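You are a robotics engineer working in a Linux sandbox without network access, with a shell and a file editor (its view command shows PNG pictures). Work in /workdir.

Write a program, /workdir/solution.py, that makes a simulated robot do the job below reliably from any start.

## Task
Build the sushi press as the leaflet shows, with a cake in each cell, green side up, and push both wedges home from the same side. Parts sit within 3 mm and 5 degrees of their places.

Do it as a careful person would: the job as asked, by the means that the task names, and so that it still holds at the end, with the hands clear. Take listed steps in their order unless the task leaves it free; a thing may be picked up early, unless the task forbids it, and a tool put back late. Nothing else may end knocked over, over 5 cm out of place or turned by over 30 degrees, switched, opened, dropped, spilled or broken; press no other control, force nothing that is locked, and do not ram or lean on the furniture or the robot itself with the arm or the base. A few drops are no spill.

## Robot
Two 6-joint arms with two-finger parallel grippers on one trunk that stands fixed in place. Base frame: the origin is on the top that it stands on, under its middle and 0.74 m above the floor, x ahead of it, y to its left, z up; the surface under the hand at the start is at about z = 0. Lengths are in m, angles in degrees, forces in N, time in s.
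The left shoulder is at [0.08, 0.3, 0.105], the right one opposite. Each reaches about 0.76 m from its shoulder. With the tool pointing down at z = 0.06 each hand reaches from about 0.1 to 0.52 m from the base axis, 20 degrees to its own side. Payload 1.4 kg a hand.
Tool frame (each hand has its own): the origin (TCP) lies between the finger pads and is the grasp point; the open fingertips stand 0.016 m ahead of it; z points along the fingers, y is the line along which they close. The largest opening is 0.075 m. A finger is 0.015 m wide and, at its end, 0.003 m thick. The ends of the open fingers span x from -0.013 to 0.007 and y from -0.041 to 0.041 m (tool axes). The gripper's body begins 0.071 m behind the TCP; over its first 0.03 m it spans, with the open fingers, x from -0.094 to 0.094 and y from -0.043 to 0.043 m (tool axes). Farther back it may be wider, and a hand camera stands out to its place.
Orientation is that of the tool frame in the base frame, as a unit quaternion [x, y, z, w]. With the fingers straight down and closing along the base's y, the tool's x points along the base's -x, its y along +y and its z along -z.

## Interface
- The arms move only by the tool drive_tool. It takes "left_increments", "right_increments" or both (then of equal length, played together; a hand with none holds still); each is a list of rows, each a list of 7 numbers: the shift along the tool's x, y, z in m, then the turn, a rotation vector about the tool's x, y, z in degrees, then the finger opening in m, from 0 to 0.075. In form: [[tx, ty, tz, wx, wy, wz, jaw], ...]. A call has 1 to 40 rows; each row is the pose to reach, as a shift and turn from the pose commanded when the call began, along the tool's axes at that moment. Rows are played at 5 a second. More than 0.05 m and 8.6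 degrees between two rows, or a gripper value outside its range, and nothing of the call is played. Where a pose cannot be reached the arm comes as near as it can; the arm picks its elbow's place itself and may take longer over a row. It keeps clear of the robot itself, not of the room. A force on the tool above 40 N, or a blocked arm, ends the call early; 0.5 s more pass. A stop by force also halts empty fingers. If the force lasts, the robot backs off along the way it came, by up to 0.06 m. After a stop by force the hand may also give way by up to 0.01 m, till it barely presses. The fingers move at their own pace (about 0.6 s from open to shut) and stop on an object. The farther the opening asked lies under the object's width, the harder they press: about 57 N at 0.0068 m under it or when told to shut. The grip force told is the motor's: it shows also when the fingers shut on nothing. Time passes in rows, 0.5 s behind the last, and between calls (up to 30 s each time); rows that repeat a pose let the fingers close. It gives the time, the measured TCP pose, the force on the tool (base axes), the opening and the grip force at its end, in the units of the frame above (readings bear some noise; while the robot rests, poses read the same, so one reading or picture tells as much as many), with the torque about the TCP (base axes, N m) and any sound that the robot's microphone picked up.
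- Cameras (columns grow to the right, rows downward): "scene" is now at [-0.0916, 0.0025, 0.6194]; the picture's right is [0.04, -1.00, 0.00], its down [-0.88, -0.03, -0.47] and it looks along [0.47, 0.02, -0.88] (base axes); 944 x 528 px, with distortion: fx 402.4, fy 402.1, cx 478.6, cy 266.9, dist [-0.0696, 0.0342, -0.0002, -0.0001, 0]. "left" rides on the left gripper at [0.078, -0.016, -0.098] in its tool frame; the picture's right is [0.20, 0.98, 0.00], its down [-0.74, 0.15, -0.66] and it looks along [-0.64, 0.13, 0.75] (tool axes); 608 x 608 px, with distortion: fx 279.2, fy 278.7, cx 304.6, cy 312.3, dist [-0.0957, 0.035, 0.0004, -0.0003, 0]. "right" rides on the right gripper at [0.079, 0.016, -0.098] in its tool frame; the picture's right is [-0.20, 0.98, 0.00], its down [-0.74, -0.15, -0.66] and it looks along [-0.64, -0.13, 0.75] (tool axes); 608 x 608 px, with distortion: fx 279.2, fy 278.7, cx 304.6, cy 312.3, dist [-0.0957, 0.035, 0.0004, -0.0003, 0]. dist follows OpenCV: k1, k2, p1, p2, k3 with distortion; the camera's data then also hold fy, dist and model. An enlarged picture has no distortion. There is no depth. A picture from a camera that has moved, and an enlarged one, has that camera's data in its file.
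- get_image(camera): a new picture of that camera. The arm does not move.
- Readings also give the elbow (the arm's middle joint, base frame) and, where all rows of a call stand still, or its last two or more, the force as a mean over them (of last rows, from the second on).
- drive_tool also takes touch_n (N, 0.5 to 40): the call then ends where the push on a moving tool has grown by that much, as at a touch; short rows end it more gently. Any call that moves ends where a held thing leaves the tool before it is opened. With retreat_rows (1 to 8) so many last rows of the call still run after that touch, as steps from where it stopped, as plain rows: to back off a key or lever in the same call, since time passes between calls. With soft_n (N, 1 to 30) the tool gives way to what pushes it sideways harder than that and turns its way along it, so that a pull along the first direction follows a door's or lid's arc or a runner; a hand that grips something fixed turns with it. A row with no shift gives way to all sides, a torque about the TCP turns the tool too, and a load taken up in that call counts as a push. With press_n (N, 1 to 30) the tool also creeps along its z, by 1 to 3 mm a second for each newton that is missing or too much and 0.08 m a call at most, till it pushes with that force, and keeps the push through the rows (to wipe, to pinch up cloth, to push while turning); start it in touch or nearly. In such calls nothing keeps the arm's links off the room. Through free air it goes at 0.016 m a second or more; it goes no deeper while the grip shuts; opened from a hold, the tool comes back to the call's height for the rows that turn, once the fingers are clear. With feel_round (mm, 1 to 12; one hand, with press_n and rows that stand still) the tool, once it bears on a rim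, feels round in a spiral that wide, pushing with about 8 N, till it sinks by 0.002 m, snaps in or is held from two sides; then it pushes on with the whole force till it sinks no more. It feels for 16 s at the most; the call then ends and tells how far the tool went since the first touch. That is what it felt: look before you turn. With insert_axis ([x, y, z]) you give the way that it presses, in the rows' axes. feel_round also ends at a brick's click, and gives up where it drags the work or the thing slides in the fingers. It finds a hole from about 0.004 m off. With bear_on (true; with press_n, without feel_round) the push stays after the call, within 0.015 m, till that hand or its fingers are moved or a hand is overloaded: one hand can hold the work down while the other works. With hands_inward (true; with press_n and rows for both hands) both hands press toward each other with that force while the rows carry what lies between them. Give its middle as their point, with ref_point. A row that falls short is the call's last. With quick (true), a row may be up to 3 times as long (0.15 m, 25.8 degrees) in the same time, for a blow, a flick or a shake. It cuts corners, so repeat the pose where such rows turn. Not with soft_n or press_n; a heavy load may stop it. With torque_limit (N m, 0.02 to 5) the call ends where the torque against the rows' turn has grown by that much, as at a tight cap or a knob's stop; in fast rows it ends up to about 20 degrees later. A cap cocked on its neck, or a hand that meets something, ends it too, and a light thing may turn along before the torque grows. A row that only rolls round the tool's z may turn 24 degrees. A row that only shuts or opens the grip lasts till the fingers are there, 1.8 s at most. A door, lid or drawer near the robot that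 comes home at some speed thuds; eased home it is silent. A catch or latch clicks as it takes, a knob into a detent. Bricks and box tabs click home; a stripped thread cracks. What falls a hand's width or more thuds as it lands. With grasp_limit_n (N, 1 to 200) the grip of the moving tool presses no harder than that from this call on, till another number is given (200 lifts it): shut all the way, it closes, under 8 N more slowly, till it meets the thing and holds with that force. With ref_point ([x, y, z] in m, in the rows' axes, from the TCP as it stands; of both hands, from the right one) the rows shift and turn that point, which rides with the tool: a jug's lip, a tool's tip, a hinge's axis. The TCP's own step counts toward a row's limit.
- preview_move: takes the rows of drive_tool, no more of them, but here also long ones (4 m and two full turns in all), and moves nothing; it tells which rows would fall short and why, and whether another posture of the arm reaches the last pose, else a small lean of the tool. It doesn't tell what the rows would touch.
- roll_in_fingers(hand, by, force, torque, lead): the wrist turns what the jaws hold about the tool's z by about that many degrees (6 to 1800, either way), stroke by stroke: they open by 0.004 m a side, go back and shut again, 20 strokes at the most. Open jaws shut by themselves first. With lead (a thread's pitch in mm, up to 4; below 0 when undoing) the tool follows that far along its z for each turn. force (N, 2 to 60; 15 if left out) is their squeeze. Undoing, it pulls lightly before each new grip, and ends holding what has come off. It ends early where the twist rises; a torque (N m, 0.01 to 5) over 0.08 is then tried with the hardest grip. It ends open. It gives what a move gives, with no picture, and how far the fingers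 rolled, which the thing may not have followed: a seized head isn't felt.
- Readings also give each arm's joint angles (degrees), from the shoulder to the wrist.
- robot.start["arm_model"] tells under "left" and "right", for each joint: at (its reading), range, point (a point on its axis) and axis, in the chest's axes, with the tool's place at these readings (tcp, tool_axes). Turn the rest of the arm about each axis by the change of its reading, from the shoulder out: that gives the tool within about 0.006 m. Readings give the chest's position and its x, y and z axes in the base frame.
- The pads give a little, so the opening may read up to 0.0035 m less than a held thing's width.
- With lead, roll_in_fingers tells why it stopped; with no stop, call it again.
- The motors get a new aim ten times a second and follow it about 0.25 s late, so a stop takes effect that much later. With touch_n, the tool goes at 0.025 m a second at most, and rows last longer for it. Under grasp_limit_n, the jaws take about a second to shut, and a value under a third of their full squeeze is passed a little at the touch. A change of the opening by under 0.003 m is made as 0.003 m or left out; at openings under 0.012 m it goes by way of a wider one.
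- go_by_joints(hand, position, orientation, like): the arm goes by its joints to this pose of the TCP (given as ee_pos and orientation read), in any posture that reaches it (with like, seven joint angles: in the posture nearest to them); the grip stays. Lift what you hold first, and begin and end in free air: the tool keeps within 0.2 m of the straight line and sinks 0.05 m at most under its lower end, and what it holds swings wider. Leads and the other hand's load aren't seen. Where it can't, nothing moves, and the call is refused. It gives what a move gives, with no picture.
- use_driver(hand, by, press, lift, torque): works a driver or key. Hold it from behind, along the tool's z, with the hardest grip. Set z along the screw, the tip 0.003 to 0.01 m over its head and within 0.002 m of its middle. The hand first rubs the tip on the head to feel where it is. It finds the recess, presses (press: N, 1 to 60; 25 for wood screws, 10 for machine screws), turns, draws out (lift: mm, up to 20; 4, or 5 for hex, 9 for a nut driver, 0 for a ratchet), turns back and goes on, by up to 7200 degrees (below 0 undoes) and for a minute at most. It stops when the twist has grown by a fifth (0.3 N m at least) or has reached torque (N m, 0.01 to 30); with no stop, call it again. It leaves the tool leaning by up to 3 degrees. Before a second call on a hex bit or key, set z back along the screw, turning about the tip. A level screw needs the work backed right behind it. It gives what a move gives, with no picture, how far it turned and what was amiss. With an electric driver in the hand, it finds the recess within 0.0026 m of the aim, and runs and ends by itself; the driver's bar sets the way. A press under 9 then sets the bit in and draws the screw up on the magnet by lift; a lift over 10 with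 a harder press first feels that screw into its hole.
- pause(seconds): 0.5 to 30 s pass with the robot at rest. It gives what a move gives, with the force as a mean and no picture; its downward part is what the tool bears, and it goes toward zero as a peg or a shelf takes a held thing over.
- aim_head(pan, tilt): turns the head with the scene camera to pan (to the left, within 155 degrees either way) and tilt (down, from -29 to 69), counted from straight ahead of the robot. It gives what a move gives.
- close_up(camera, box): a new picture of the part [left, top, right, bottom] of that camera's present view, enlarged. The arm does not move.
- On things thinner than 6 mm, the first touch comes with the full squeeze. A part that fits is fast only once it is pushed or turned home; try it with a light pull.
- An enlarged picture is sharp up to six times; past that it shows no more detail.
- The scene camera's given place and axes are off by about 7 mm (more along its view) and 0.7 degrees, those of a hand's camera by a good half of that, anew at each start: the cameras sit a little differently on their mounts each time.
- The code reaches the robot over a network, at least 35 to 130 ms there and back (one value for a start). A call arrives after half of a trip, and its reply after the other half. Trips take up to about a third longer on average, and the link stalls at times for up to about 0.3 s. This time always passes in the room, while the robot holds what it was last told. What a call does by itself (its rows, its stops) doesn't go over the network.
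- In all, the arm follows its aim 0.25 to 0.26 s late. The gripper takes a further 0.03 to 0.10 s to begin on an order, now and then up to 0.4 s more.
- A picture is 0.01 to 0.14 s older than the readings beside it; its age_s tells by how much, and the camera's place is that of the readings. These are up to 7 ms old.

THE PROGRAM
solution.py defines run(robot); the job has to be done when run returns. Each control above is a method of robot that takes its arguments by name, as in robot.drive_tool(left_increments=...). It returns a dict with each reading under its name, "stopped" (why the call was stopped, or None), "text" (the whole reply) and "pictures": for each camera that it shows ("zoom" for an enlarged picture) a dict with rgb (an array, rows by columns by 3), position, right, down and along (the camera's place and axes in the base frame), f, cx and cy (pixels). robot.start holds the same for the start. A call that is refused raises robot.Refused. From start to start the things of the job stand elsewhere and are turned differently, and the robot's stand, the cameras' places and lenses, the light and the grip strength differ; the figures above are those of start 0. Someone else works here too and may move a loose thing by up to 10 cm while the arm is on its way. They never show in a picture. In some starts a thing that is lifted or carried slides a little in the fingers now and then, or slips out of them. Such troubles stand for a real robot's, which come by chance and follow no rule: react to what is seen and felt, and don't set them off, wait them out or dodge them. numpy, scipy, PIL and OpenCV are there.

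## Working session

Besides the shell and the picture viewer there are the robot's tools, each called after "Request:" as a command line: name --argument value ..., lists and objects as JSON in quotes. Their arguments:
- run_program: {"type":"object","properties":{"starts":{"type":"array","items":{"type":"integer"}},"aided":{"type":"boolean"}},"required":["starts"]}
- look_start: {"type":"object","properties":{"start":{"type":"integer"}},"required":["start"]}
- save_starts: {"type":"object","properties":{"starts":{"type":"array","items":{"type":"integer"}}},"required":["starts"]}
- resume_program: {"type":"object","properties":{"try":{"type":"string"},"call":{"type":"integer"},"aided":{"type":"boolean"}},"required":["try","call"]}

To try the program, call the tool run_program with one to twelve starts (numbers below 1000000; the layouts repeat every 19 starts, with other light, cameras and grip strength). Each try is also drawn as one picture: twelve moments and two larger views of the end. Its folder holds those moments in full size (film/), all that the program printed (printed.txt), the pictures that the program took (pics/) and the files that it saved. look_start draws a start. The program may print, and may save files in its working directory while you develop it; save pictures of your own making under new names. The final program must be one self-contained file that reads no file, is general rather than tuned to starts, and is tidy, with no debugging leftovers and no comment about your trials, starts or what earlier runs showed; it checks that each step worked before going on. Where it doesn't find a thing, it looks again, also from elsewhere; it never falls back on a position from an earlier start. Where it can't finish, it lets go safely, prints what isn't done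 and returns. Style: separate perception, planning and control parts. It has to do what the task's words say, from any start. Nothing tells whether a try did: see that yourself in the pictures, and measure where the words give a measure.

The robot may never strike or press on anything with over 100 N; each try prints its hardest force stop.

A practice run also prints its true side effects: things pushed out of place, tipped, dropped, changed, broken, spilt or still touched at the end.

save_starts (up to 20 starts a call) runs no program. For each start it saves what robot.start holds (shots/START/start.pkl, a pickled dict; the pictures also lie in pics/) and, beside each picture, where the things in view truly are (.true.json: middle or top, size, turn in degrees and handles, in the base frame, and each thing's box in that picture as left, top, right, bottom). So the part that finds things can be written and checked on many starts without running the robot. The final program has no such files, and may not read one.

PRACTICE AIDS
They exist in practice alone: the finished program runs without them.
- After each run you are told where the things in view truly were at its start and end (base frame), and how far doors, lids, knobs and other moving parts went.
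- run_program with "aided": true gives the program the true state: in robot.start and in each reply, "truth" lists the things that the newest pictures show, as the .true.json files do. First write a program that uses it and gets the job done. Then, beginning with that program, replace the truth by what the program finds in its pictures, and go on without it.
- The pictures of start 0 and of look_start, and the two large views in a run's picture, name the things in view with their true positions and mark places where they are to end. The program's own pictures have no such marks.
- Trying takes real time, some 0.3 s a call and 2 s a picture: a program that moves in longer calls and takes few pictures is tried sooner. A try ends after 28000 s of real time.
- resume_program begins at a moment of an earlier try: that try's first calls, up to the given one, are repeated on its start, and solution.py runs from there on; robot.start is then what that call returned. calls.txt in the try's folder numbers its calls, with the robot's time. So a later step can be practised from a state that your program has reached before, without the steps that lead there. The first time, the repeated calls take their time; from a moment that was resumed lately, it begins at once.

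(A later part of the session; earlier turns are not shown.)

```bash
cd /workdir; cat src/32_search.py; cat dev/off.py
```

```text
# ======================================================================================
# Perception: searching pictures for things
# ======================================================================================
MAIN_MATERIAL = {'base': PALE, 'mould board': BOARD, 'cake board': BOARD, 'cake': GREEN, 'bar': ORANGE, 'wedge': DARK}
SEARCH_ROUNDS = (('base',), ('mould board', 'cake board'), ('long wall', 'lid', 'bar', 'cake'),
                 ('end wall', 'divider'), ('wedge',))
BOARDS, CROSS_WALLS = SEARCH_ROUNDS[1], SEARCH_ROUNDS[3]
# Colours are matched to plain shapes, of which no part hides another.
PLAIN_SHAPES = {**SHAPES, 'cake': Shape([block(both(22.3), both(24.6), zs, material)
                                         for zs, material in (((0, 23), RICE), ((23, 29), GREEN))], 2 * MM)}
# Turns about its middle that leave a thing's outline much the same.
LOOK_ALIKES = {**dict.fromkeys(('long wall', 'end wall', 'divider'), [OVERTURNED]),
               'cake': [turn(Z, 90 * DEG)], 'wedge': [ON_END, inverse(ON_END)]}


class Body(Node):
    """A thing on the table, with the poses in which it was set down and the grips (tool poses) that failed on it.

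    `poor_views` counts how often it lay before a hand whose camera could not make it out.
    Of a cross wall, `thickness` sums up what speaks for an end wall (above 0) or for a divider.
    Of a held cake, `grain` is how its rice looked.
    """
    rested, failed_grips, poor_views, thickness, grain = (), (), 0, 0.0, None

    def __init__(self, kind, T):
        super().__init__(T, SHAPES[kind])
        self.kind, self.agreement, self.support, self.quality = kind, 0.0, 0.0, 0.0

    def middle(self):
        return apply(self.T, self.shape.centre)

    def corners(self):
        return apply(self.T, self.shape.corners)

    def look_alikes(self):
        middle = pose(self.shape.centre)
        return [self.T @ middle @ flip @ inverse(middle) for flip in LOOK_ALIKES.get(self.kind, ())]

    def level_spread(self, shifts, turns):
        """A covariance with deviations along and round the world's axes, at the thing's middle."""
        return spread(shifts, turns, inverse(self.T) @ pose(self.middle()))


class Ground:
    """The height of what is known to stand on the table."""

    def __init__(self, bodies):
        self.bodies = list(bodies)

    def height(self, spots):
        spots = np.c_[np.asarray(spots)[:, :2], np.zeros(len(spots))]
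        eye, heights = np.r_[spots[:, :2].mean(0), 100.0], np.zeros(len(spots))
        for body in self.bodies:
            heights = np.maximum(heights, eye[2] * (1 - body.shape.entry(body.T, eye, spots)[0]))
        return heights

    def lift(self, body, eye):
        """Draws a body toward the eye till it no longer sinks into the ground; False if there was no need."""
        points, toward = apply(body.T, body.shape.face_points), (eye - body.middle()) / (eye - body.middle())[2]
        for rise in np.arange(14) * MM:
            raised = points + rise * toward
            if (self.height(raised) - raised[:, 2] > 1.5 * MM).mean() < 0.02:
                body.T = moved(body.T, (rise + MM * (rise > 0)) * toward)
                return rise > 0
        return False

    def resting_prior(self, body, slack, twist):
        """Keeps a body flat on what is under it, unless that is uneven. It may slide by slack (mm) and twist."""
        middle, up = body.middle(), body.T[:3, np.abs(body.T[2, :3]).argmax()]
        lean = skew(up * np.sign(up[2])) @ Z
        level = pose(middle, rotation(lean)) @ pose(-middle) @ body.T
        corners = apply(level, body.shape.corners)
        bottom = corners[:, 2].min()
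        feet = corners[corners[:, 2] < bottom + 3 * MM]
        heights = self.height(np.vstack([middle, feet + 0.08 * (middle - feet)]))
        if np.ptp(heights) < 2 * MM and np.linalg.norm(lean) < 7 * DEG and abs(heights[0] - bottom) < 12 * MM:
            play = 3 if body.kind == 'wedge' else 0.5
            return Prior(body, body.level_spread((slack, slack, 0.6), (play, play, twist)),
                         moved(level, (heights[0] - bottom) * Z))
        play = min(8.0, 0.3 / body.shape.radius)
        return Prior(body, body.level_spread((slack + 1, slack + 1, 4), (play, play, twist)))


class Evidence:
    """How each pixel of a view speaks for or against a material.

    What is explained says nothing, but a cake may lie on the press.
    Of the boards, the parts that may lie on them say nothing.
    """

    def __init__(self, view, explained, of_boards):
        self.view = view
        press = [body for body in explained if body.kind == 'base' or body.carrier in explained]
        cakes = [body for body in explained if body.kind == 'cake']
        cake_like = cv2.blur(view.chances[..., GREEN] + view.chances[..., RICE], (5, 5)) > 0.6
        strange = cake_like & view.covered(press, 2 * MM) & ~view.covered(cakes, 4 * MM)
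        self.free = ~view.covered(explained, 2 * MM) | strange
        chances = view.chances.copy()
        if of_boards:
            self.free &= chances[..., [PALE, ORANGE, GREEN]].sum(-1) < 0.5
            chances[..., BOARD] += chances[..., DARK]
        self.free[[0, -1]], self.free[:, [0, -1]] = False, False
        self.within, self.beside = (np.vstack(np.moveaxis(layers, -1, 0) * self.free)
                                    for layers in ((chances + view.likeness) / 2 - 0.5, 0.5 - chances))

    def score(self, shape, turns, spots, margin, detail):
        """For poses given as rotations and positions: how well the colours fit in the outline and just beyond it."""
        view, camera, height = self.view, self.view.camera.T, len(self.free)
        turns, spots = camera[:3, :3].T @ turns, apply(inverse(camera), spots)
        eyes = np.float32(-(spots[:, None] @ turns)[:, 0])
        lens = np.array([[view.focal[0], 0, view.middle[0]], [0, view.focal[1], view.middle[1]], [0, 0, 2]])
        turns, spots = np.float32(lens @ turns), np.float32(spots @ lens.T)

        def facing(points, normals):
            return eyes @ np.float32(normals.T) - np.float32((points * normals).sum(1))

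        def mean(layers, points, materials, weights):
            u, v, w = (spots[:, k, None] + turns[..., k, :] @ np.float32(points.T) for k in range(3))
            w = np.maximum(w, np.float32(1e-3))
            values = cv2.remap(layers, u / w, np.clip(v / w, 0, height - 1) + np.float32(materials * height),
                               cv2.INTER_NEAREST)
            return np.einsum('ij,ij->i', values, weights) / (weights.sum(1) + 1e-9)

        points, normals = shape.face_points[:detail], shape.face_normals[:detail]
        inside = mean(self.within, points, shape.face_materials[:detail], np.maximum(facing(points, normals), 0))
        rim = np.nonzero(shape.convex)[0]
        rim = rim[::max(1, round(0.8 * len(rim) / detail))]
        points, normals = shape.points[rim], shape.normals[rim]
        outline = np.float32(facing(points, normals[:, 0]) * facing(points, normals[:, 1]) < 0)
        outward = normals.sum(1) / np.linalg.norm(normals.sum(1), axis=1, keepdims=True)
        return inside + mean(self.beside, points + margin * outward, shape.flank_materials[rim, 0], outline)

    def seeds(self, kind, height, ground, zone, spacing, sharper):
        """Spots of the zone where a thing's middle, at that height, would show near pixels of its colour."""
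        view = self.view
        coloured = (view.chances[..., MAIN_MATERIAL.get(kind, PALE)] > 0.5) & self.free
        coloured = cv2.morphologyEx(coloured.astype(np.uint8), cv2.MORPH_OPEN, np.ones((2, 2), np.uint8))
        grid = np.stack(np.meshgrid(*[np.arange(low, high, spacing) for low, high in zone], [0.0]), -1).reshape(-1, 3)
        grid = grid[view.inside(view.project(grid + height * Z), -60)]
        for other in sharper:
            grid = grid[~other.inside(other.project(grid + height * Z), 50)]
        if not len(grid) or not coloured.any():
            return grid[:0]
        grid[:, 2] = ground.height(grid)
        on_press = grid[:, 2] > (SLAB_TOP + 2) * MM
        if on_press.any():
            grid[on_press, 2] = np.max([ground.height(grid[on_press] + k * 8 * MM * X) for k in range(-3, 4)], axis=0)
        away = cv2.distanceTransform(1 - coloured, cv2.DIST_L2, 3)[..., None] * 2
        pixels, depth = view.project(grid + height * Z), np.linalg.norm(grid - view.camera.T[:3, 3], axis=1)
        reach = {'base': 12, 'cake': 22, 'mould board': 70, 'cake board': 70}.get(kind, 3) * MM
        return grid[view.inside(pixels) & (view.look_up(away, pixels, 0) * depth / view.focal[0] < reach)][:30000]

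    def sightings(self, kind, ground, zone, most, sharper):
        """The poses that the colours suggest where no sharper view shows, each with its score."""
        shape, rng, found = PLAIN_SHAPES[kind], np.random.default_rng(0), []
        spacing = 15 * MM if kind in BOARDS else 10 * MM if kind == 'base' else 5.5 * MM
        margin, step = 0.6 * spacing, min(15 * DEG, 2 * spacing / shape.radius)
        for rest, turns in RESTS.get(kind, [(UPRIGHT, 0)]):
            T = lying(kind, rest)
            coloured = apply(T, shape.face_points[shape.face_materials == MAIN_MATERIAL.get(kind, PALE)])
            seeds = self.seeds(kind, np.median(coloured[:, 2]), ground, zone, spacing, sharper)
            if not len(seeds):
                continue
            yaws = np.arange(0, math.pi if kind != 'wedge' and abs(rest[2, 2]) > 0.9 else 2 * math.pi, step)
            scores = np.array([self.score(shape, P[:3, :3], seeds + P[:3, 3], margin, 64)
                               for P in (turn(Z, yaw) @ T for yaw in yaws)])
            for _ in range(most):
                i, j = np.unravel_index(scores.argmax(), scores.shape)
                if scores[i, j] < 0.2:
                    break
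                spot, yaw = seeds[j], yaws[i]
                for width, slip in ((0.6, 0), (0.15, 0.3), (0.25, 0)):
                    spots = spot + rng.normal(size=(120, 3)) * width * spacing * np.array([1, 1, 0])
                    spots += np.outer(rng.normal(size=120) * slip * shape.radius, (math.cos(yaw), math.sin(yaw), 0))
                    angles = yaw + rng.normal(size=120) * width * step
                    spins = Rotation.from_rotvec(np.outer(angles, Z)).as_matrix()
                    tried = self.score(shape, spins @ T[:3, :3], spots + spins @ T[:3, 3], 0.6 * margin, 150)
                    spot, yaw = spots[tried.argmax()], angles[tried.argmax()]
                found.append((float(tried.max()) - 0.03 * (turns > 0), kind, lying(kind, rest, spot, yaw)))
                alike = np.abs(np.angle(np.exp(2j * math.pi * (yaws - yaws[i]) / (yaws[-1] + step)))) < 50 * DEG
                alike |= kind == 'cake'
                scores[np.ix_(alike, np.linalg.norm(seeds - seeds[j], axis=1) < 0.45 * shape.radius)] = -1
        return found


def overlap(a, b):
    """Whether two bodies claim the same space."""
    def inside(one, other):
        points = apply(inverse(other.T) @ one.T, one.shape.face_points)
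        return ((points > other.shape.low - 2 * MM) & (points < other.shape.high + 2 * MM)).all(1).mean()
    return max(inside(a, b), inside(b, a)) > 0.25


def times_refuted(body, refuted):
    return sum(other.kind == body.kind and overlap(body, other) for other in refuted)


def rate(body, views, known, ground, score, slack=2):
    """Fits a sighted body to the pictures' edges, on what is under it, and notes how good a find it is."""
    for _ in range(2):
        prior = ground.resting_prior(body, slack + 0.02 * body.shape.radius / MM,
                                     np.clip(0.25 / body.shape.radius, 2.2, 6.0))
        body.agreement, number, _ = locate([(view, body) for view in views], known + [body], prior, 2)
        if body.agreement < 0.3 or not ground.lift(body, views[0].camera.T[:3, 3]):
            break
    body.quality = (0.75 * body.agreement + 0.25 * score) * number / (number + 8)
    body.support = support(body.agreement, number)
    return body


def aslant(body, views, known):
    """A body like one that fits poorly lying flat, fitted as if it leant on something."""
    rival, lean = Body(body.kind, moved(body.T, 3 * MM * Z)), min(14.0, 0.75 / body.shape.radius)
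    prior = Prior(rival, rival.level_spread((3, 3, 4), (lean, lean, 4)))
    rival.agreement, number, _ = locate([(view, rival) for view in views], known + [rival], prior, 4)
    rival.support = support(rival.agreement, number)
    return rival if rival.agreement > max(body.agreement + 0.1, 0.6) and rival.support > body.support else body


def end_shift(body, views, bodies, reach):
    """The shift along a long thing that brings its ends to where they show. Its long edges would agree anywhere."""
    start, pairs, gains = body.T, [(view, body) for view in views], {}
    for along in np.arange(-reach, reach + MM, 2 * MM):
        body.T = start @ shift(x=along)
        gains[along] = support(*agreement(trace_all(pairs, bodies, 4, 2000), 2.0)) - abs(along) / (4 * MM)
    body.T = start
    return shift(x=max(gains, key=gains.get))


def examine(body, score, views, known, ground, least):
    """The best fit for a sighting: as it was sighted, shifted along itself, turned into a look-alike, or leaning."""
    rate(body, views, known, ground, score)
    if body.kind in ('long wall', 'lid', 'bar') and 0.33 < body.agreement < 0.7 and abs(body.T[2, 0]) < 0.5:
        if body.agreement < 0.5:
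            rate(body, views, known, ground, score, slack=7)
        slid = Body(body.kind, body.T @ end_shift(body, sharpest(views, body), known + [body], 50 * MM))
        body = max(body, rate(slid, views, known, ground, score), key=lambda b: b.support)
    if body.kind == 'cake' and score > 0.55 or body.agreement > 0.35:
        twins = [rate(Body(body.kind, T), views, known, ground, score) for T in body.look_alikes()]
        body = max([body] + twins, key=lambda b: b.support)
    if body.kind in RESTS and body.quality < least and body.agreement > 0.3 and score > 0.5:
        body = aslant(body, views, known)
        body.quality = least + 0.02 if body.agreement > 0.7 else 0.0
    return body


def search(wanted, views, known, zone, least=0.5, refuted=()):
    """Looks for things, given as {kind: how many}, that the known bodies don't explain. Gives the new bodies.

    The last view is the widest; large things are sighted in that one alone, small ones in the first that shows them.
    A find counts less where the like of it has been refuted before.
    """
    ground, sightings = Ground(b for b in known if b.kind in ('base',) + BOARDS or b.carrier in known), []
    of_boards = bool(wanted.keys() & BOARDS)
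    for number, view in enumerate(views):
        evidence = Evidence(view, [b for b in known if b.kind not in BOARDS or of_boards], of_boards)
        for kind, count in wanted.items():
            large = SHAPES[kind].radius > 75 * MM
            if not large or view is views[-1]:
                earlier = [] if large else views[:number]
                sightings += evidence.sightings(kind, ground, zone, count + 3 + 3 * of_boards, earlier)
    tried, fitted = [], []

    def worth_trying(score, body):
        rivals = [(s, other) for s, other in tried if overlap(body, other)]
        twin = any(other.kind == body.kind and np.less(distance(body.T, other.T @ flip), (10 * MM, 20 * DEG)).all()
                   for _, other in rivals for flip in symmetries(body.kind))
        if rivals:
            return not twin and len(rivals) < 6 and score > rivals[0][0] - 0.2
        clear = [b for b in best_of(fitted, wanted) if b.kind == body.kind and b.quality > least + 0.12]
        return len(clear) < wanted[body.kind]

    waiting = [(score, Body(kind, T)) for score, kind, T in sorted(sightings, key=lambda s: -s[0]) if score > 0.3]
    for score, body in waiting * 2:  # Twice: a find that kept a sighting out may have been displaced.
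        if body.agreement or not worth_trying(score, body):
            continue
        tried.append((score, Body(body.kind, body.T)))
        body = examine(body, score, views, known, ground, least)
        on_end = body.kind == 'end wall' and abs(body.T[2, 0]) > 0.9
        body.quality -= (times_refuted(body, refuted) + 1.5 * on_end) / 10
        if body.quality > least:
            fitted.append(body)
    return best_of(fitted, wanted)


def sharpest(views, body):
    """The first of the views that shows all of a body, as a list."""
    return [next((view for view in views if view.inside(view.project(body.corners())).all()), views[-1])]


def best_of(bodies, wanted):
    chosen = []
    for body in sorted(bodies, key=lambda b: -b.quality):
        if sum(b.kind == body.kind for b in chosen) < wanted[body.kind] and not any(overlap(body, b) for b in chosen):
            chosen.append(body)
    return chosen


def symmetries(kind):
    return [np.eye(4)] if kind == 'wedge' else [np.eye(4), turn(Z, math.pi)]
# offline access to the snapshots of a run with the present code
import sys,os,glob,pickle; sys.path.insert(0,'/workdir')
os.environ['REPLAY']='1'; os.makedirs('/tmp/off',exist_ok=True); os.system('rm -rf /tmp/off/ov'); os.chdir('/tmp/off')
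for f in sorted(glob.glob('/workdir/src/*.py'))+['/workdir/dev/tail.py']: exec(compile(open(f).read(),f,'exec'))
from dev.pics import *; from dev.tile import tile
_SNAP[0]=False; _log=sys.stdout
class Fake:
    def __init__(s,calls): s.calls=calls
    def close_up(s,**kw):
        _n[0]+=1; c=s.calls[_n[0]-s.first]; assert c[0]=='close_up',c[0]
        _truth[0]=c[2].get('truth') or _truth[0]
        return dict(c[2],pictures={'zoom':pic(c)})
    class Refused(Exception): pass
def states(run,tags,pick=lambda n:True,start=''):
    d=sorted(glob.glob('/workdir/runs/%s*%s'%(run,start)))[0]; calls=load(run,start); fake=Fake(calls); sn=_snaps(d)
    fake.first=sn[0][0] if calls[0][2]['time_s']>0 else 0
    for n,tag,data in sn:
        if tag in tags.split() and pick(n):
            job,extra,truth=_unsnap(data,fake); _job[0]=job; _truth[0]=truth; _n[0]=n-(tag in('fit_held','fit_press'))
            yield n,tag,job,extra
def show(files,cols=4,scale=.62): cv2.imwrite('/workdir/dev/a.png',tile([cv2.imread(f) for f in files],cols,scale))
```

```bash
cd /workdir; cat src/36_eyes.py
```

```text
# ======================================================================================
# Perception: taking pictures and keeping the world up to date
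# ======================================================================================
SURE, GOOD, FAIR, POOR = 0.7, 0.52, 0.45, 0.35


def box_round(lens, camera, points, margin):
    """The box of a camera's plain picture that holds the points and a margin (m) round them."""
    points = (np.asarray(points)[:, None] + margin * np.vstack([np.eye(3), -np.eye(3)])).reshape(-1, 3)
    local = apply(inverse(camera), points)
    flat = np.clip(local[:, :2] / np.maximum(local[:, 2:], 0.02), -1.4, 1.4)
    square = np.minimum((flat ** 2).sum(1, keepdims=True), 2.0)
    bent = flat * (1 + lens['dist'][0] * square + lens['dist'][1] * square ** 2)
    pixels = bent * lens['f'] + (lens['cx'], lens['cy'])
    size = np.array(lens['rgb'].shape[1::-1])
    span = size * np.clip((np.ptp(np.clip(pixels, 0, size), axis=0) / size).max(), 0.22, 1)
    middle = (np.clip(pixels, 0, size).min(0) + np.clip(pixels, 0, size).max(0)) / 2
    corner = np.clip(middle - span / 2, 0, size - span)
    return [int(v) for v in np.r_[corner, corner + span]]


def carried_over(covariance, source, target):
    """The covariance of one frame's pose as felt in another frame."""
    A = adjoint(inverse(target) @ source)
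    return A @ covariance @ A.T


def seat_priors(slot, base, fall):
    """The ways in which a part may lie after it was let go that far out of its slot, the right one first."""
    body, home = slot.body, slot.body.T
    if body.kind == 'wedge':
        tipped = home @ shift(y=-10.75 * MM) @ turn(X, 6 * DEG) @ shift(y=7 * MM)
        return [Prior(body, spread((0.7, slack, 0.25), (tilt, 1, 1.5)), T)
                for T, slack, tilt in ((home, 2.5, 0.4), (tipped, 4, 1.2), (tipped @ shift(y=-10 * MM), 7, 3))]
    twist, middle = min(4.0, 0.15 / body.shape.radius), pose(body.shape.centre)
    priors = [Prior(body, spread(2 + out / (4 * MM), twist + out / (3 * MM), middle), moved(home, out * base.T[:3, 2]))
              for out in dict.fromkeys((0.0, fall / 2, fall))]
    if body.kind == 'cake':
        tumbles = [turn(axis, angle * DEG) for axis in (X, Y) for angle in (30, -30, 60, -60, 90, -90)] + [OVERTURNED]
        priors += [Prior(body, spread(4, 8, middle), home @ lying('cake', tumble)) for tumble in tumbles]
    return priors + [Prior(body, priors[0].covariance, T) for T in body.look_alikes()]


def toppled_priors(body, slot, base):
    """The ways in which a long wall may lean or lie, in the press or beside it, after it was pushed over."""
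    middle, edge, outward = pose(body.shape.centre), (FLOOR_TOP - SLAB_TOP) * MM, np.sign(slot.local[1, 3])
    over = [shift(y=-s * 5 * MM, z=edge) @ turn(X, s * lean * DEG) @ shift(y=s * 5 * MM, z=-sunk * MM)
            for s in (1, -1) for lean, sunk in ((90, 11), (90, 4), (60, 6), (35, 6), (18, 6))]
    off = [shift(y=outward * out * MM, z=(height - SLAB_TOP) * MM) @ turn(X, -outward * lean * DEG) @ inverse(middle)
           for lean, out, height in ((130, 38, 18), (120, 43, 15), (150, 33, 21), (210, 47, 21))]
    return [Prior(body, spread((3, 4, 2), (8, 1, twist), middle), slot.poses(base)[0] @ T)
            for poses, twist in ((over, 1), (off, 2.5)) for T in poses]


class Eyes:
    """Takes pictures and fits the world and the arms' calibrations to them."""

    def __init__(self, rig, arms, world):
        self.rig, self.arms, self.world = rig, arms, world
        self.lenses, self.whites = rig.robot.start['pictures'], {}
        self.scene = self.scene_prior = None

    def _picture(self, name, camera=None, points=None, margin=0.0):
        lens = self.lenses[name]
        box = [0, 0, *lens['rgb'].shape[1::-1]] if points is None else box_round(lens, camera.T, points, margin)
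        return self.rig.call('close_up', camera=name, box=box)['pictures']['zoom']

    def _classified(self, name, view, whole):
        """Whole pictures tell the colour of the table in this camera, by which materials are told apart."""
        whites = self.whites.setdefault(name, [])
        white = view.table_colour() if whole and len(whites) < 3 else None
        if white is not None:
            whites.append(white)
        colours = np.array(whites or [np.full(3, np.median(view.coarse))])
        view.classify(np.median(colours / colours[:, 1:2], axis=0) * np.median(colours[:, 1]), self.world.bodies)
        return view

    def aim_head(self, pan):
        self.rig.call('aim_head', pan=float(pan), tilt=58.0)
        self.scene = None

    def scene_view(self, points=None, margin=0.0):
        picture = self._picture('scene', self.scene, points, margin)
        if self.scene is None:
            self.scene = Node(told_pose(picture))
            self.scene_prior = Prior(self.scene, spread((5, 5, 8), 0.6))
        screens = [node for arm in self.arms.values() for node in arm.nodes()]
        return self._classified('scene', View(picture, self.scene, screens, 4 * MM), points is None)

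    def hand_view(self, arm, points=None, margin=0.0, hiders=()):
        picture = self._picture(arm.side, arm.camera, points, margin)
        arm.update(told_pose(picture) @ inverse(arm.calibration.told_mount))
        screens = arm.nodes()
        for node in screens[len(LINKS):]:
            node.ride_on(arm.camera)
        screens = [*screens[:2], *screens[len(LINKS):-1], *hiders]
        view = View(picture, arm.camera, screens, (1.2 if arm.calibrated else 4) * MM, True)
        return self._classified(arm.side, view, points is None)

    def _learn(self, arm, covariance):
        arm.calibration.learn(arm.q, arm.camera.T, covariance)

    def _expect(self, arm):
        mean, covariance = arm.calibration.expected_camera(arm.q)
        return Prior(arm.camera, covariance, mean)

    # ---------------------------------------------------------------- the scene camera
    def find_base(self):
        """Finds the base in the whole scene picture."""
        view = self.scene_view()
        zone = self.world.zone() if self.world.home is not None else ((0.1, 0.6), (-0.45, 0.45))
        seated = self.world.press()[1:] if self.world.of_kind('base') else []
        found = search({'base': 1}, [view], [], zone, 0.25 if seated else 0.4)
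        if not found:
            return None
        T = max((found[0].T @ flip for flip in symmetries('base')), key=lambda T: T[0, 1])
        if self.world.home is None:
            self.world.bodies.append(found[0])
            self.world.home = T[:3, 3] * (1, 1, 0)
        self.world.base.T = T
        return view

    def _follow_press(self, views, parts, slack=1):
        """Fits the press near its place by some parts of it; gives the agreement, or None if they are hidden."""
        base = self.world.base
        views = views or [self.scene_view(base.corners(), 10 * MM)]
        before, pairs = base.T, [(view, body) for view in views for body in parts]
        prior = Prior(base, base.level_spread((2 * slack, 2 * slack, 0.01), (0.01, 0.01, slack)))
        share, number, _ = locate(pairs, self.world.bodies, prior, 2 * slack)
        if share < POOR or number < 150 or np.abs(apply(before, base.shape.corners) - base.corners()).max() < 1.5 * MM:
            base.T = before
        return share if number >= 150 else None

    def check_press(self, views=None):
        """Follows the press in the scene camera, and searches for it if it shows poorly; True if it has been moved."""
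        base, press = self.world.base, self.world.press()
        before, share = base.T, self._follow_press(views, press)
        if share is None:
            return False
        for anywhere in (False, True):
            if share < GOOD:
                near = base.T
                rival = (not anywhere or self.find_base()) and self._follow_press(views, press, 1 if anywhere else 4)
                if rival and rival > max(share + 0.05, FAIR):
                    share = rival
                else:
                    base.T = near
        if share < POOR and (self._follow_press(views, [base]) or 0) < GOOD:
            raise Trouble('the press is not to be seen')
        return np.abs(apply(before, base.shape.corners) - base.corners()).max() > 4 * MM

    def toppled_walls(self, views=None):
        """The slots whose long wall no longer shows in its groove. Once the cross walls are all in, none can fall."""
        world, slots = self.world, []
        for slot in world.slots:
            if slot.kind == 'long wall' and slot.body and world.next_slot('divider'):
                views, body = views or [self.scene_view(world.base.corners(), 10 * MM)], slot.body
                prior = Prior(body, spread(0.7, 0.5))
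                share, number, _ = locate([(view, body) for view in views], world.bodies, prior, 3)
                world.seat(slot, body)
                if share < POOR and number > 120:
                    slots.append(slot)
        return slots

    def _find_toppled(self, views):
        """Looks for a missing long wall in the press or leaning on it, where it doesn't stand out by its colour."""
        world = self.world
        for slot in world.slots:
            if slot.kind == 'long wall' and slot.visit and not slot.body and world.missing([slot.kind]):
                body, fits = Body(slot.kind, np.eye(4)), []
                for prior in toppled_priors(body, slot, world.base):
                    body.T = prior.mean
                    share = locate([(view, body) for view in views], world.bodies + [body], prior, 4)[0]
                    fits.append((share - times_refuted(body, world.refuted) / 10, len(fits), body.T))
                share, _, body.T = max(fits)
                if share > GOOD:
                    world.bodies.append(body)

    def survey(self, wide=None):
        """Looks the whole table over with the scene camera: forgets what has moved and searches for what is missing."""
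        world, first = self.world, wide is not None
        (near, far), (right, left) = world.zone() * (1, 0.97) + ((0.06, 0), (0.04, 0))
        x, y = (near + far) / 2 - 0.04, world.home[1]
        views = [self.scene_view([(a, b, 0) for a in xs for b in ys], 10 * MM)
                 for xs in ((near, x), (x, far)) for ys in ((right + 0.08, y), (y, left - 0.08))]
        views.append(wide or self.scene_view())
        if first:
            self._level_scene(views)
        else:
            self.check_press(views)
        for slot in self.toppled_walls(views):
            print(f'The {slot.name} has fallen over.')
            for other in world.slots:
                if other is slot or (other.body and other.kind in CROSS_WALLS):
                    world.unseat(other)
        for body in world.loose() + ([] if first else world.of_kind(*BOARDS)):
            traces = trace_all([(view, body) for view in views], world.bodies, 5)
            share, number = agreement(traces, 2.5)
            if share < FAIR and number >= 25:
                world.bodies.remove(body)
                world.lost_at = body.middle() if world.on_press(body) else world.lost_at
        self._find_toppled(views)
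        for kinds in SEARCH_ROUNDS[1:]:
            self._search(kinds, views, 0.4 if kinds == BOARDS else 0.47)
            if first and kinds == BOARDS:
                self._level_scene(views)
                self._find_leaflet(views)
                for view in views:
                    view.classify(view.white, world.bodies)
        if first:
            self._level_scene(views)
        return views[-1]

    def _search(self, kinds, views, least):
        """Searches for the missing things of some kinds; again after a find, which may have outshone others."""
        world, zone, found = self.world, self.world.zone() + ((0, 0), (0.03, -0.03)), True
        while found and world.missing(kinds):
            total = sum(world.missing(kinds).values())
            wanted = dict.fromkeys(kinds, total) if kinds == CROSS_WALLS else world.missing(kinds)
            found = search(wanted, views, world.bodies, zone, least, world.refuted)[:total]
            world.bodies += found
            if kinds == CROSS_WALLS:
                self._gauge(found, views)

    def _gauge(self, walls, views, weight=1.0):
        """End walls and dividers differ only in thickness, so each is fitted as both."""
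        for wall in walls:
            others = [body for body in self.world.bodies if body is not wall]
            thick, thin = (rate(Body(kind, wall.T), views, others, self.world.ground(), 0.0) for kind in CROSS_WALLS)
            wall.thickness += weight * (thick.agreement - thin.agreement)
        self.world.sort_cross_walls()

    def _level_scene(self, views):
        """Corrects the scene camera's pose so that the things found lie flat on the table."""
        world, things = self.world, [body for body in self.world.bodies if body.kind != 'leaflet']
        pairs = [(view, body) for view in views for body in things]
        for reach in (6, 4):
            priors = [(world.ground() if body.kind in RESTS else Ground([])).resting_prior(body, 20, 5)
                      for body in things]
            refine(pairs, world.bodies, priors + [self.scene_prior], reach)
        for body in world.of_kind('base', *BOARDS):
            body.T = Ground([]).resting_prior(body, 1, 1).mean

    def _find_leaflet(self, views):
        """The leaflet stands behind the press; where it isn't made out, the arms keep further off."""
        leaflet = Body('leaflet', pose(self.world.home + (0.16, 0, 0)))
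        prior = Prior(leaflet, spread((18, 18, 1), (0.3, 1, 4)))
        if locate([(view, leaflet) for view in views], self.world.bodies + [leaflet], prior, 5)[0] < GOOD:
            leaflet.T = moved(prior.mean, -0.02 * X)
        self.world.bodies.append(leaflet)

    # ---------------------------------------------------------------- the hands' cameras
    def fit_press(self, arm, views, without=None):
        """Finds where the hand's camera is against the press; False if the press doesn't show as it should."""
        pairs = [(view, body) for view in views for body in self.world.press() if body is not without]
        before, prior = arm.camera.T, self._expect(arm)
        play = carried_over(spread((1.5, 1.5, 0.5), 0.3), self.world.base.T, before)
        wider = Prior(arm.camera, prior.covariance + play, prior.mean)
        share, number, _ = locate(pairs, self.world.bodies, wider, 3 if arm.calibrated else 8)
        if share < (POOR if arm.calibrated else FAIR) or number < 100:
            arm.camera.T = before
            return False
        self._learn(arm, refine(pairs, self.world.bodies, [prior], 4)[1][arm.camera])
        return True

    def fit_pushed_press(self, arm, view):
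        """The same for a press that the hand may have shifted or tilted, from which the arm must not learn."""
        prior, play = self._expect(arm), spread((1.5, 4, 0.5), (1.2, 0.2, 1.2))
        prior = Prior(arm.camera, prior.covariance + carried_over(play, self.world.base.T, arm.camera.T), arm.camera.T)
        return locate([(view, body) for body in self.world.press()], self.world.bodies, prior, 5)[0] > POOR

    def _likeliest(self, view, priors, handicap, enough=1.0, plenty=0):
        """Fits a body from each prior, unless the first agrees well enough; gives the best one's agreement and number.

        The later priors have a handicap, which grows where they have less than plenty of edge points to show.
        Rice is full of edges, so a cake is judged by its green and its grains as well.
        """
        body, fits = priors[0].node, []
        for prior in priors:
            body.T = prior.mean
            share, number, _ = locate([(view, body)], self.world.bodies, prior, 4)
            share *= number / (number + 5)
            green = view.green_match(self.world.bodies) if body.kind == 'cake' else 0.0
            grain = view.grain_match(body)
            merit = share + green + grain - handicap * bool(fits) * max(1, plenty / (number + 1)) - 0.002 * prior.cost()
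            fits.append((merit, share, len(fits), body.T))
            if grain > 0.45 or (fits[0][1] > enough and body.kind != 'cake'):
                break
        _, share, which, body.T = max(fits, key=lambda fit: fit[0])
        return share, which

    def fit_held(self, arm, view, first=False):
        """Finds how the held part sits in the fingers: as taken, or slid between the pads. False if it doesn't show.

        The first look also tells where the pads are, which a hard part then keeps to.
        """
        body, taken = arm.held, arm.camera.T @ arm.held_at
        pads, off = inverse(taken) @ arm.tool() @ PAD, 1.0 if first or body.kind == 'cake' else 0.4
        guesses = [(0, (0.7, 1.2 * off, 0.7), (off, 1, off)), (0, (6, 1.5 * off, 6), (1.5 * off, 10, 1.5 * off))]
        guesses += [(tip, (4, 1.5 * off, 4), (1.5 * off, 10, 1.5 * off)) for tip in (25, -25, 50, -50)]
        priors = [Prior(body, spread(shifts, turns, pads), taken @ pads @ turn(Y, tip * DEG) @ inverse(pads))
                  for tip, shifts, turns in guesses]
        if body.kind == 'cake':
            squeezed = min(1.0, round(arm.width() / arm.held_width, 2))
            body.shape = squashed_cake(int(np.abs(pads[:3, 1]).argmax()), squeezed)
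        handicap, plenty = (0.04, 150) if body.kind in ('long wall', *CROSS_WALLS) else (0.08, 0)
        share, slid = self._likeliest(view, priors if body.kind == 'cake' else priors[:2], handicap, plenty=plenty)
        if share < GOOD and body.kind != 'cake':
            so_far = Prior(body, priors[0].covariance)
            share, tipped = self._likeliest(view, [so_far] + priors[2:], 0.12, plenty=150)
            slid = slid or tipped
        seen = share > (FAIR if slid else POOR)
        if not seen:
            body.T = taken
        elif body.kind == 'cake' and (not slid or view.grain_match(body) > 0.3):
            arm.held_at, body.grain = body.local, view.grain_of(body)
        elif (first or slid) and share > GOOD:
            arm.held_at = body.local
        return seen

    def fit_offered(self, taker, giver):
        """Finds where one hand is against the part that the other holds, which makes up for the errors of both arms."""
        body, view = giver.held, self.hand_view(taker, giver.held.corners(), 20 * MM, giver.nodes())
        before = taker.camera.T
        play = (self._expect(taker).covariance + carried_over(self._expect(giver).covariance, giver.camera.T, before)
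                + carried_over(spread(1.5, 0.5), body.T, before))
        share, number, _ = locate([(view, body)], self.world.bodies, Prior(taker.camera, play), 5)
        if share > FAIR and number > 40:
            taker.calibration.pin(taker.q, taker.camera.T)
        else:
            taker.camera.T = before

    def fit_bar_ends(self, bar):
        """Shifts the bar along itself to where the scene camera shows its ends, which the hand's camera misses."""
        before, view, bodies = bar.T, self.scene_view(bar.corners(), 30 * MM), self.world.bodies
        locate([(view, bar)], bodies, Prior(bar, spread((0.3, 3, 3), 1.2)), 2)
        bar.T = before @ end_shift(bar, [view], bodies, 100 * MM)
        share, number, _ = locate([(view, bar)], bodies, Prior(bar, spread((5, 2, 2), 1)), 4)
        bar.T = before @ shift(x=(inverse(before) @ bar.T)[0, 3] * (share > GOOD and number > 60))

    def learn_from_grip(self, arm, grip):
        """The part's faces lie against the pads, which shows where the camera is on the hand."""
        mount = inverse(arm.held.T @ grip.square) @ arm.camera.T
        arm.calibration.learn_mount(mount, spread((50, 0.5, 50), (1, 30, 1), inverse(mount) @ PAD))
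        arm.calibration.pin(arm.q, arm.camera.T)

    def fit_loose(self, arm, body):
        """Finds a loose part near where it should be, from close by; False if it isn't there."""
        world, view = self.world, self.hand_view(arm, body.corners(), 22 * MM)
        camera_prior, fits = self._expect(arm), []
        if body.kind == 'bar':
            self.fit_bar_ends(body)
        elif body.kind in CROSS_WALLS:
            self._gauge([body], [view], 2.0)
        for T in [body.T] + body.look_alikes():
            body.T = T
            prior = world.ground().resting_prior(body, 2, 2)
            play = carried_over(camera_prior.covariance, arm.camera.T, T)
            play = play + spread(1.5, min(4.0, 0.1 / body.shape.radius))
            share, number, _ = locate([(view, body)], world.bodies, Prior(body, prior.covariance + play), 5)
            fits.append((support(share, number) * (0.95 if fits else 1), share, number, prior, body.T))
        body.support, share, number, prior, body.T = max(fits, key=lambda fit: fit[0])
        body.agreement, best = share, body
        if share < SURE:
            best = aslant(body, [view], [other for other in world.bodies if other is not body])
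        if best.agreement < SURE - 0.1 * (body.kind != 'wedge'):
            best = max(best, self._search_near(body, [view], 40 * MM) or best, key=lambda rival: rival.agreement)
        if best.agreement > share + 0.03:
            body.T = best.T
            return True
        if share < (GOOD if body.poor_views < 2 else POOR) or number < 40:
            return False
        before = arm.camera.T, body.T
        traces, covariances = refine([(view, body)], world.bodies, [camera_prior, prior], 4)
        if camera_prior.cost() + prior.cost() < 25 and agreement(traces)[0] > share - 0.15:
            self._learn(arm, covariances[arm.camera])
        else:
            arm.camera.T, body.T = before
        return True

    def _search_near(self, body, views, reach):
        others = [b for b in self.world.bodies if b is not body]
        found = search({body.kind: 1}, views, others, body.middle()[:2, None] + (-reach, reach))
        return found[0] if found else None

    def find_again(self, arm, body):
        """Searches the hand's whole picture for a part that has gone from its place; False if it doesn't show."""
        found = self._search_near(body, [self.hand_view(arm)], 0.14)
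        if found:
            body.T = found.T
        return bool(found)

    def fit_seated(self, arm, slot, fall):
        """Finds a part that was let go that far out of its slot; False if it doesn't show near there."""
        body, base = slot.body, self.world.base
        view = self.hand_view(arm, body.corners(), 30 * MM)
        self.fit_press(arm, [view], without=body)
        home = body.T
        if body.kind == 'bar':
            self.fit_bar_ends(body)
        handicap, enough = 0.12 if body.kind == 'cake' else 0.04, 1.0 if body.kind == 'wedge' else SURE
        share, _ = self._likeliest(view, seat_priors(slot, base, fall), handicap, enough)
        others = [other for other in self.world.bodies if other is not body]
        seen = share > (GOOD + 0.05 if body.kind == 'bar' else FAIR)
        seen &= body.kind != 'cake' or view.green_match(self.world.bodies) > view.green_match(others)
        if not seen:
            body.T = home
        return seen

    def search_missing(self, arm):
        """Searches the hand's whole picture for whatever is missing; gives the view."""
        view = self.hand_view(arm)
        for kinds in SEARCH_ROUNDS[2:]:
            self._search(kinds, [view], 0.5)
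        return view
```

```bash
cd /workdir; python /tmp/t.py 2>&1 | tail -30; grep -n "def seek" -A45 src/70_job.py; ls runs/069_start137 | head -20
```

```text
examine [ 225.87 -464.24   22.3 ] score 0.56 agr 0.10 q 0.21 [ 226.58 -462.69   22.26] up [-1.  0. -0.]
examine [ 197.37 -425.51   22.3 ] score 0.53 agr 0.15 q 0.24 [ 199.52 -424.97   22.98] up [-1.   -0.05  0.05]
examine [ 239.86 -455.18   24.6 ] score 0.53 agr 0.08 q 0.19 [ 237.85 -457.5    24.63] up [0. 1. 0.]
examine [ 226.53 -454.54   14.83] score 0.52 agr 0.11 q 0.21 [ 227.27 -454.     14.83] up [-0. -0.  1.]
examine [ 223.79 -463.87   24.6 ] score 0.52 agr 0.08 q 0.19 [ 222.82 -462.69   24.55] up [-0.  1. -0.]
examine [ 222.06 -462.68   14.83] score 0.51 agr 0.09 q 0.19 [ 221.88 -461.17   14.75] up [-0. -0.  1.]
examine [ 197.13 -442.76   22.3 ] score 0.48 agr 0.11 q 0.20 [ 199.2  -440.98   22.3 ] up [-1. -0.  0.]
examine [ 197.71 -426.27   14.83] score 0.47 agr 0.11 q 0.20 [ 196.99 -426.43   14.8 ] up [ 0. -0. -1.]
examine [ 243.25 -458.31   14.83] score 0.46 agr 0.04 q 0.14 [ 243.13 -457.42   14.77] up [-0. -0.  1.]
examine [ 188.33 -411.68   24.6 ] score 0.42 agr 0.14 q 0.21 [ 188.06 -410.12   24.53] up [ 0.  1. -0.]
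examine [ 269.29 -514.37   14.83] score 0.39 agr 0.05 q 0.13 [ 268.44 -513.04   14.76] up [-0.  0. -1.]
examine [ 263.19 -513.72   14.83] score 0.35 agr 0.05 q 0.12 [ 261.87 -514.91   14.85] up [-0. -0. -1.]
{'scene': [array([119.08, 119.61, 119.88], dtype=float32), array([118.45, 119.18, 119.61], dtype=float32)], 'left': [array([133.53, 133.33, 135.82], dtype=float32), array([106.29, 105.1 , 105.98], dtype=float32), array([98.51, 98.52, 99.6 ], dtype=float32)], 'right': [array([121.91, 124.16, 126.55], dtype=float32), array([123.57, 125.12, 126.49], dtype=float32), array([136.39, 138.82, 140.48], dtype=float32)]}
[778.08 124.85]
cake [134.21 119.39  62.14] [[0.03, 0.08, 0.19], [0.56, 0.67, 0.8], [-0.47, -0.0, 0.35]] [0.21 0.11 0.   0.   0.   0.67 0.   0.01]
table [173.28 162.79 149.6 ] [[0.06, 0.06, 0.07], [0.08, 0.08, 0.09], [0.29, 0.3, 0.31]] [0.01 0.01 0.   0.   0.01 0.01 0.   0.96]
table [114.2  114.3  114.62] [[0.0, 0.0, 0.01], [-0.01, -0.0, 0.01], [-0.05, -0.04, -0.04]] [0. 0. 0. 0. 0. 0. 0. 1.]
board [135.32 103.04  79.96] [[0.26, 0.27, 0.28], [0.24, 0.25, 0.25], [-0.17, -0.14, -0.11]] [0.03 0.02 0.57 0.27 0.09 0.01 0.   0.01]
0 1 2 3 4 5 6 7
151:    def seek(self, arm, body, grip):
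152-        """Looks for a part that doesn't show before the hand. If it lies there after all, the view was a poor one."""
153-        expected = body.middle()
154-        if not self.eyes.find_again(arm, body):
155-            self.look_again(body)
156-        if np.linalg.norm(body.middle() - expected) < 10 * MM:
157-            body.failed_grips += (grip.T,)
158-            body.poor_views += 1
159-
160-    def look_again(self, body):
161-        """Looks for a part from close by; forgets it if it isn't there."""
162-        arm = self.use('left' if body.middle()[1] > 0 else 'right')
163-        self.turn_camera_to(arm, body.middle(), body)
164-        if not self.eyes.find_again(arm, body):
165-            self.world.forget(body)
166-
167-    def back_off(self, arm):
168-        way = self.mover(arm).way_out(arm.q, 20 * MM)
169-        if way:
170-            arm.follow(way)
171-
172-    def close_on(self, arm, body, visit):
173-        """Brings the open fingers round a part and shuts them. The grip counts as failed till it has proved good."""
174-        grip = visit.grip
175-        arm.jaw = visit.jaw
176-        body.failed_grips += (grip.T,)
177-        arm.slide(moved(visit.T, visit.away))
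178-        arm.feel_to(moved(visit.T, 4 * MM * unit(visit.away)), LIGHT_TOUCH)
179-        if arm.feel_to(visit.T, LIGHT_TOUCH) > 3 * MM:
180-            arm.slide(moved(visit.T, visit.away))
181-            raise Trouble(f'the fingers met something on their way to the {body.kind}')
182-        if body.kind == 'cake':
183-            arm.shut_softly(grip.width)
184-        else:
185-            arm.set_jaw(0.0, grasp_limit_n=SQUEEZE)
186-        if not least_width(body.kind, grip.width) < arm.width() < grip.width + 3 * MM:
187-            if body.kind in CROSS_WALLS and grip.width < 12 * MM and 4 * MM < arm.width() < 11 * MM:
188-                body.thickness += np.sign(arm.width() - grip.width)
189-                self.world.sort_cross_walls()
190-            arm.set_jaw(max(visit.jaw, min(arm.width() + 6 * MM, WIDEST)))
191-            arm.slide(moved(visit.T, visit.away))
192-            raise Trouble(f'the fingers did not close on the {body.kind} as they should')
193-
194-    def grasp(self, arm, body, visit):
195-        self.close_on(arm, body, visit)
196-        arm.take_hold(body, visit.grip)
calls.pkl
calls.txt
dev.txt
film
film.png
ov
pics
printed.txt
snaps.pkl
solution.py
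```

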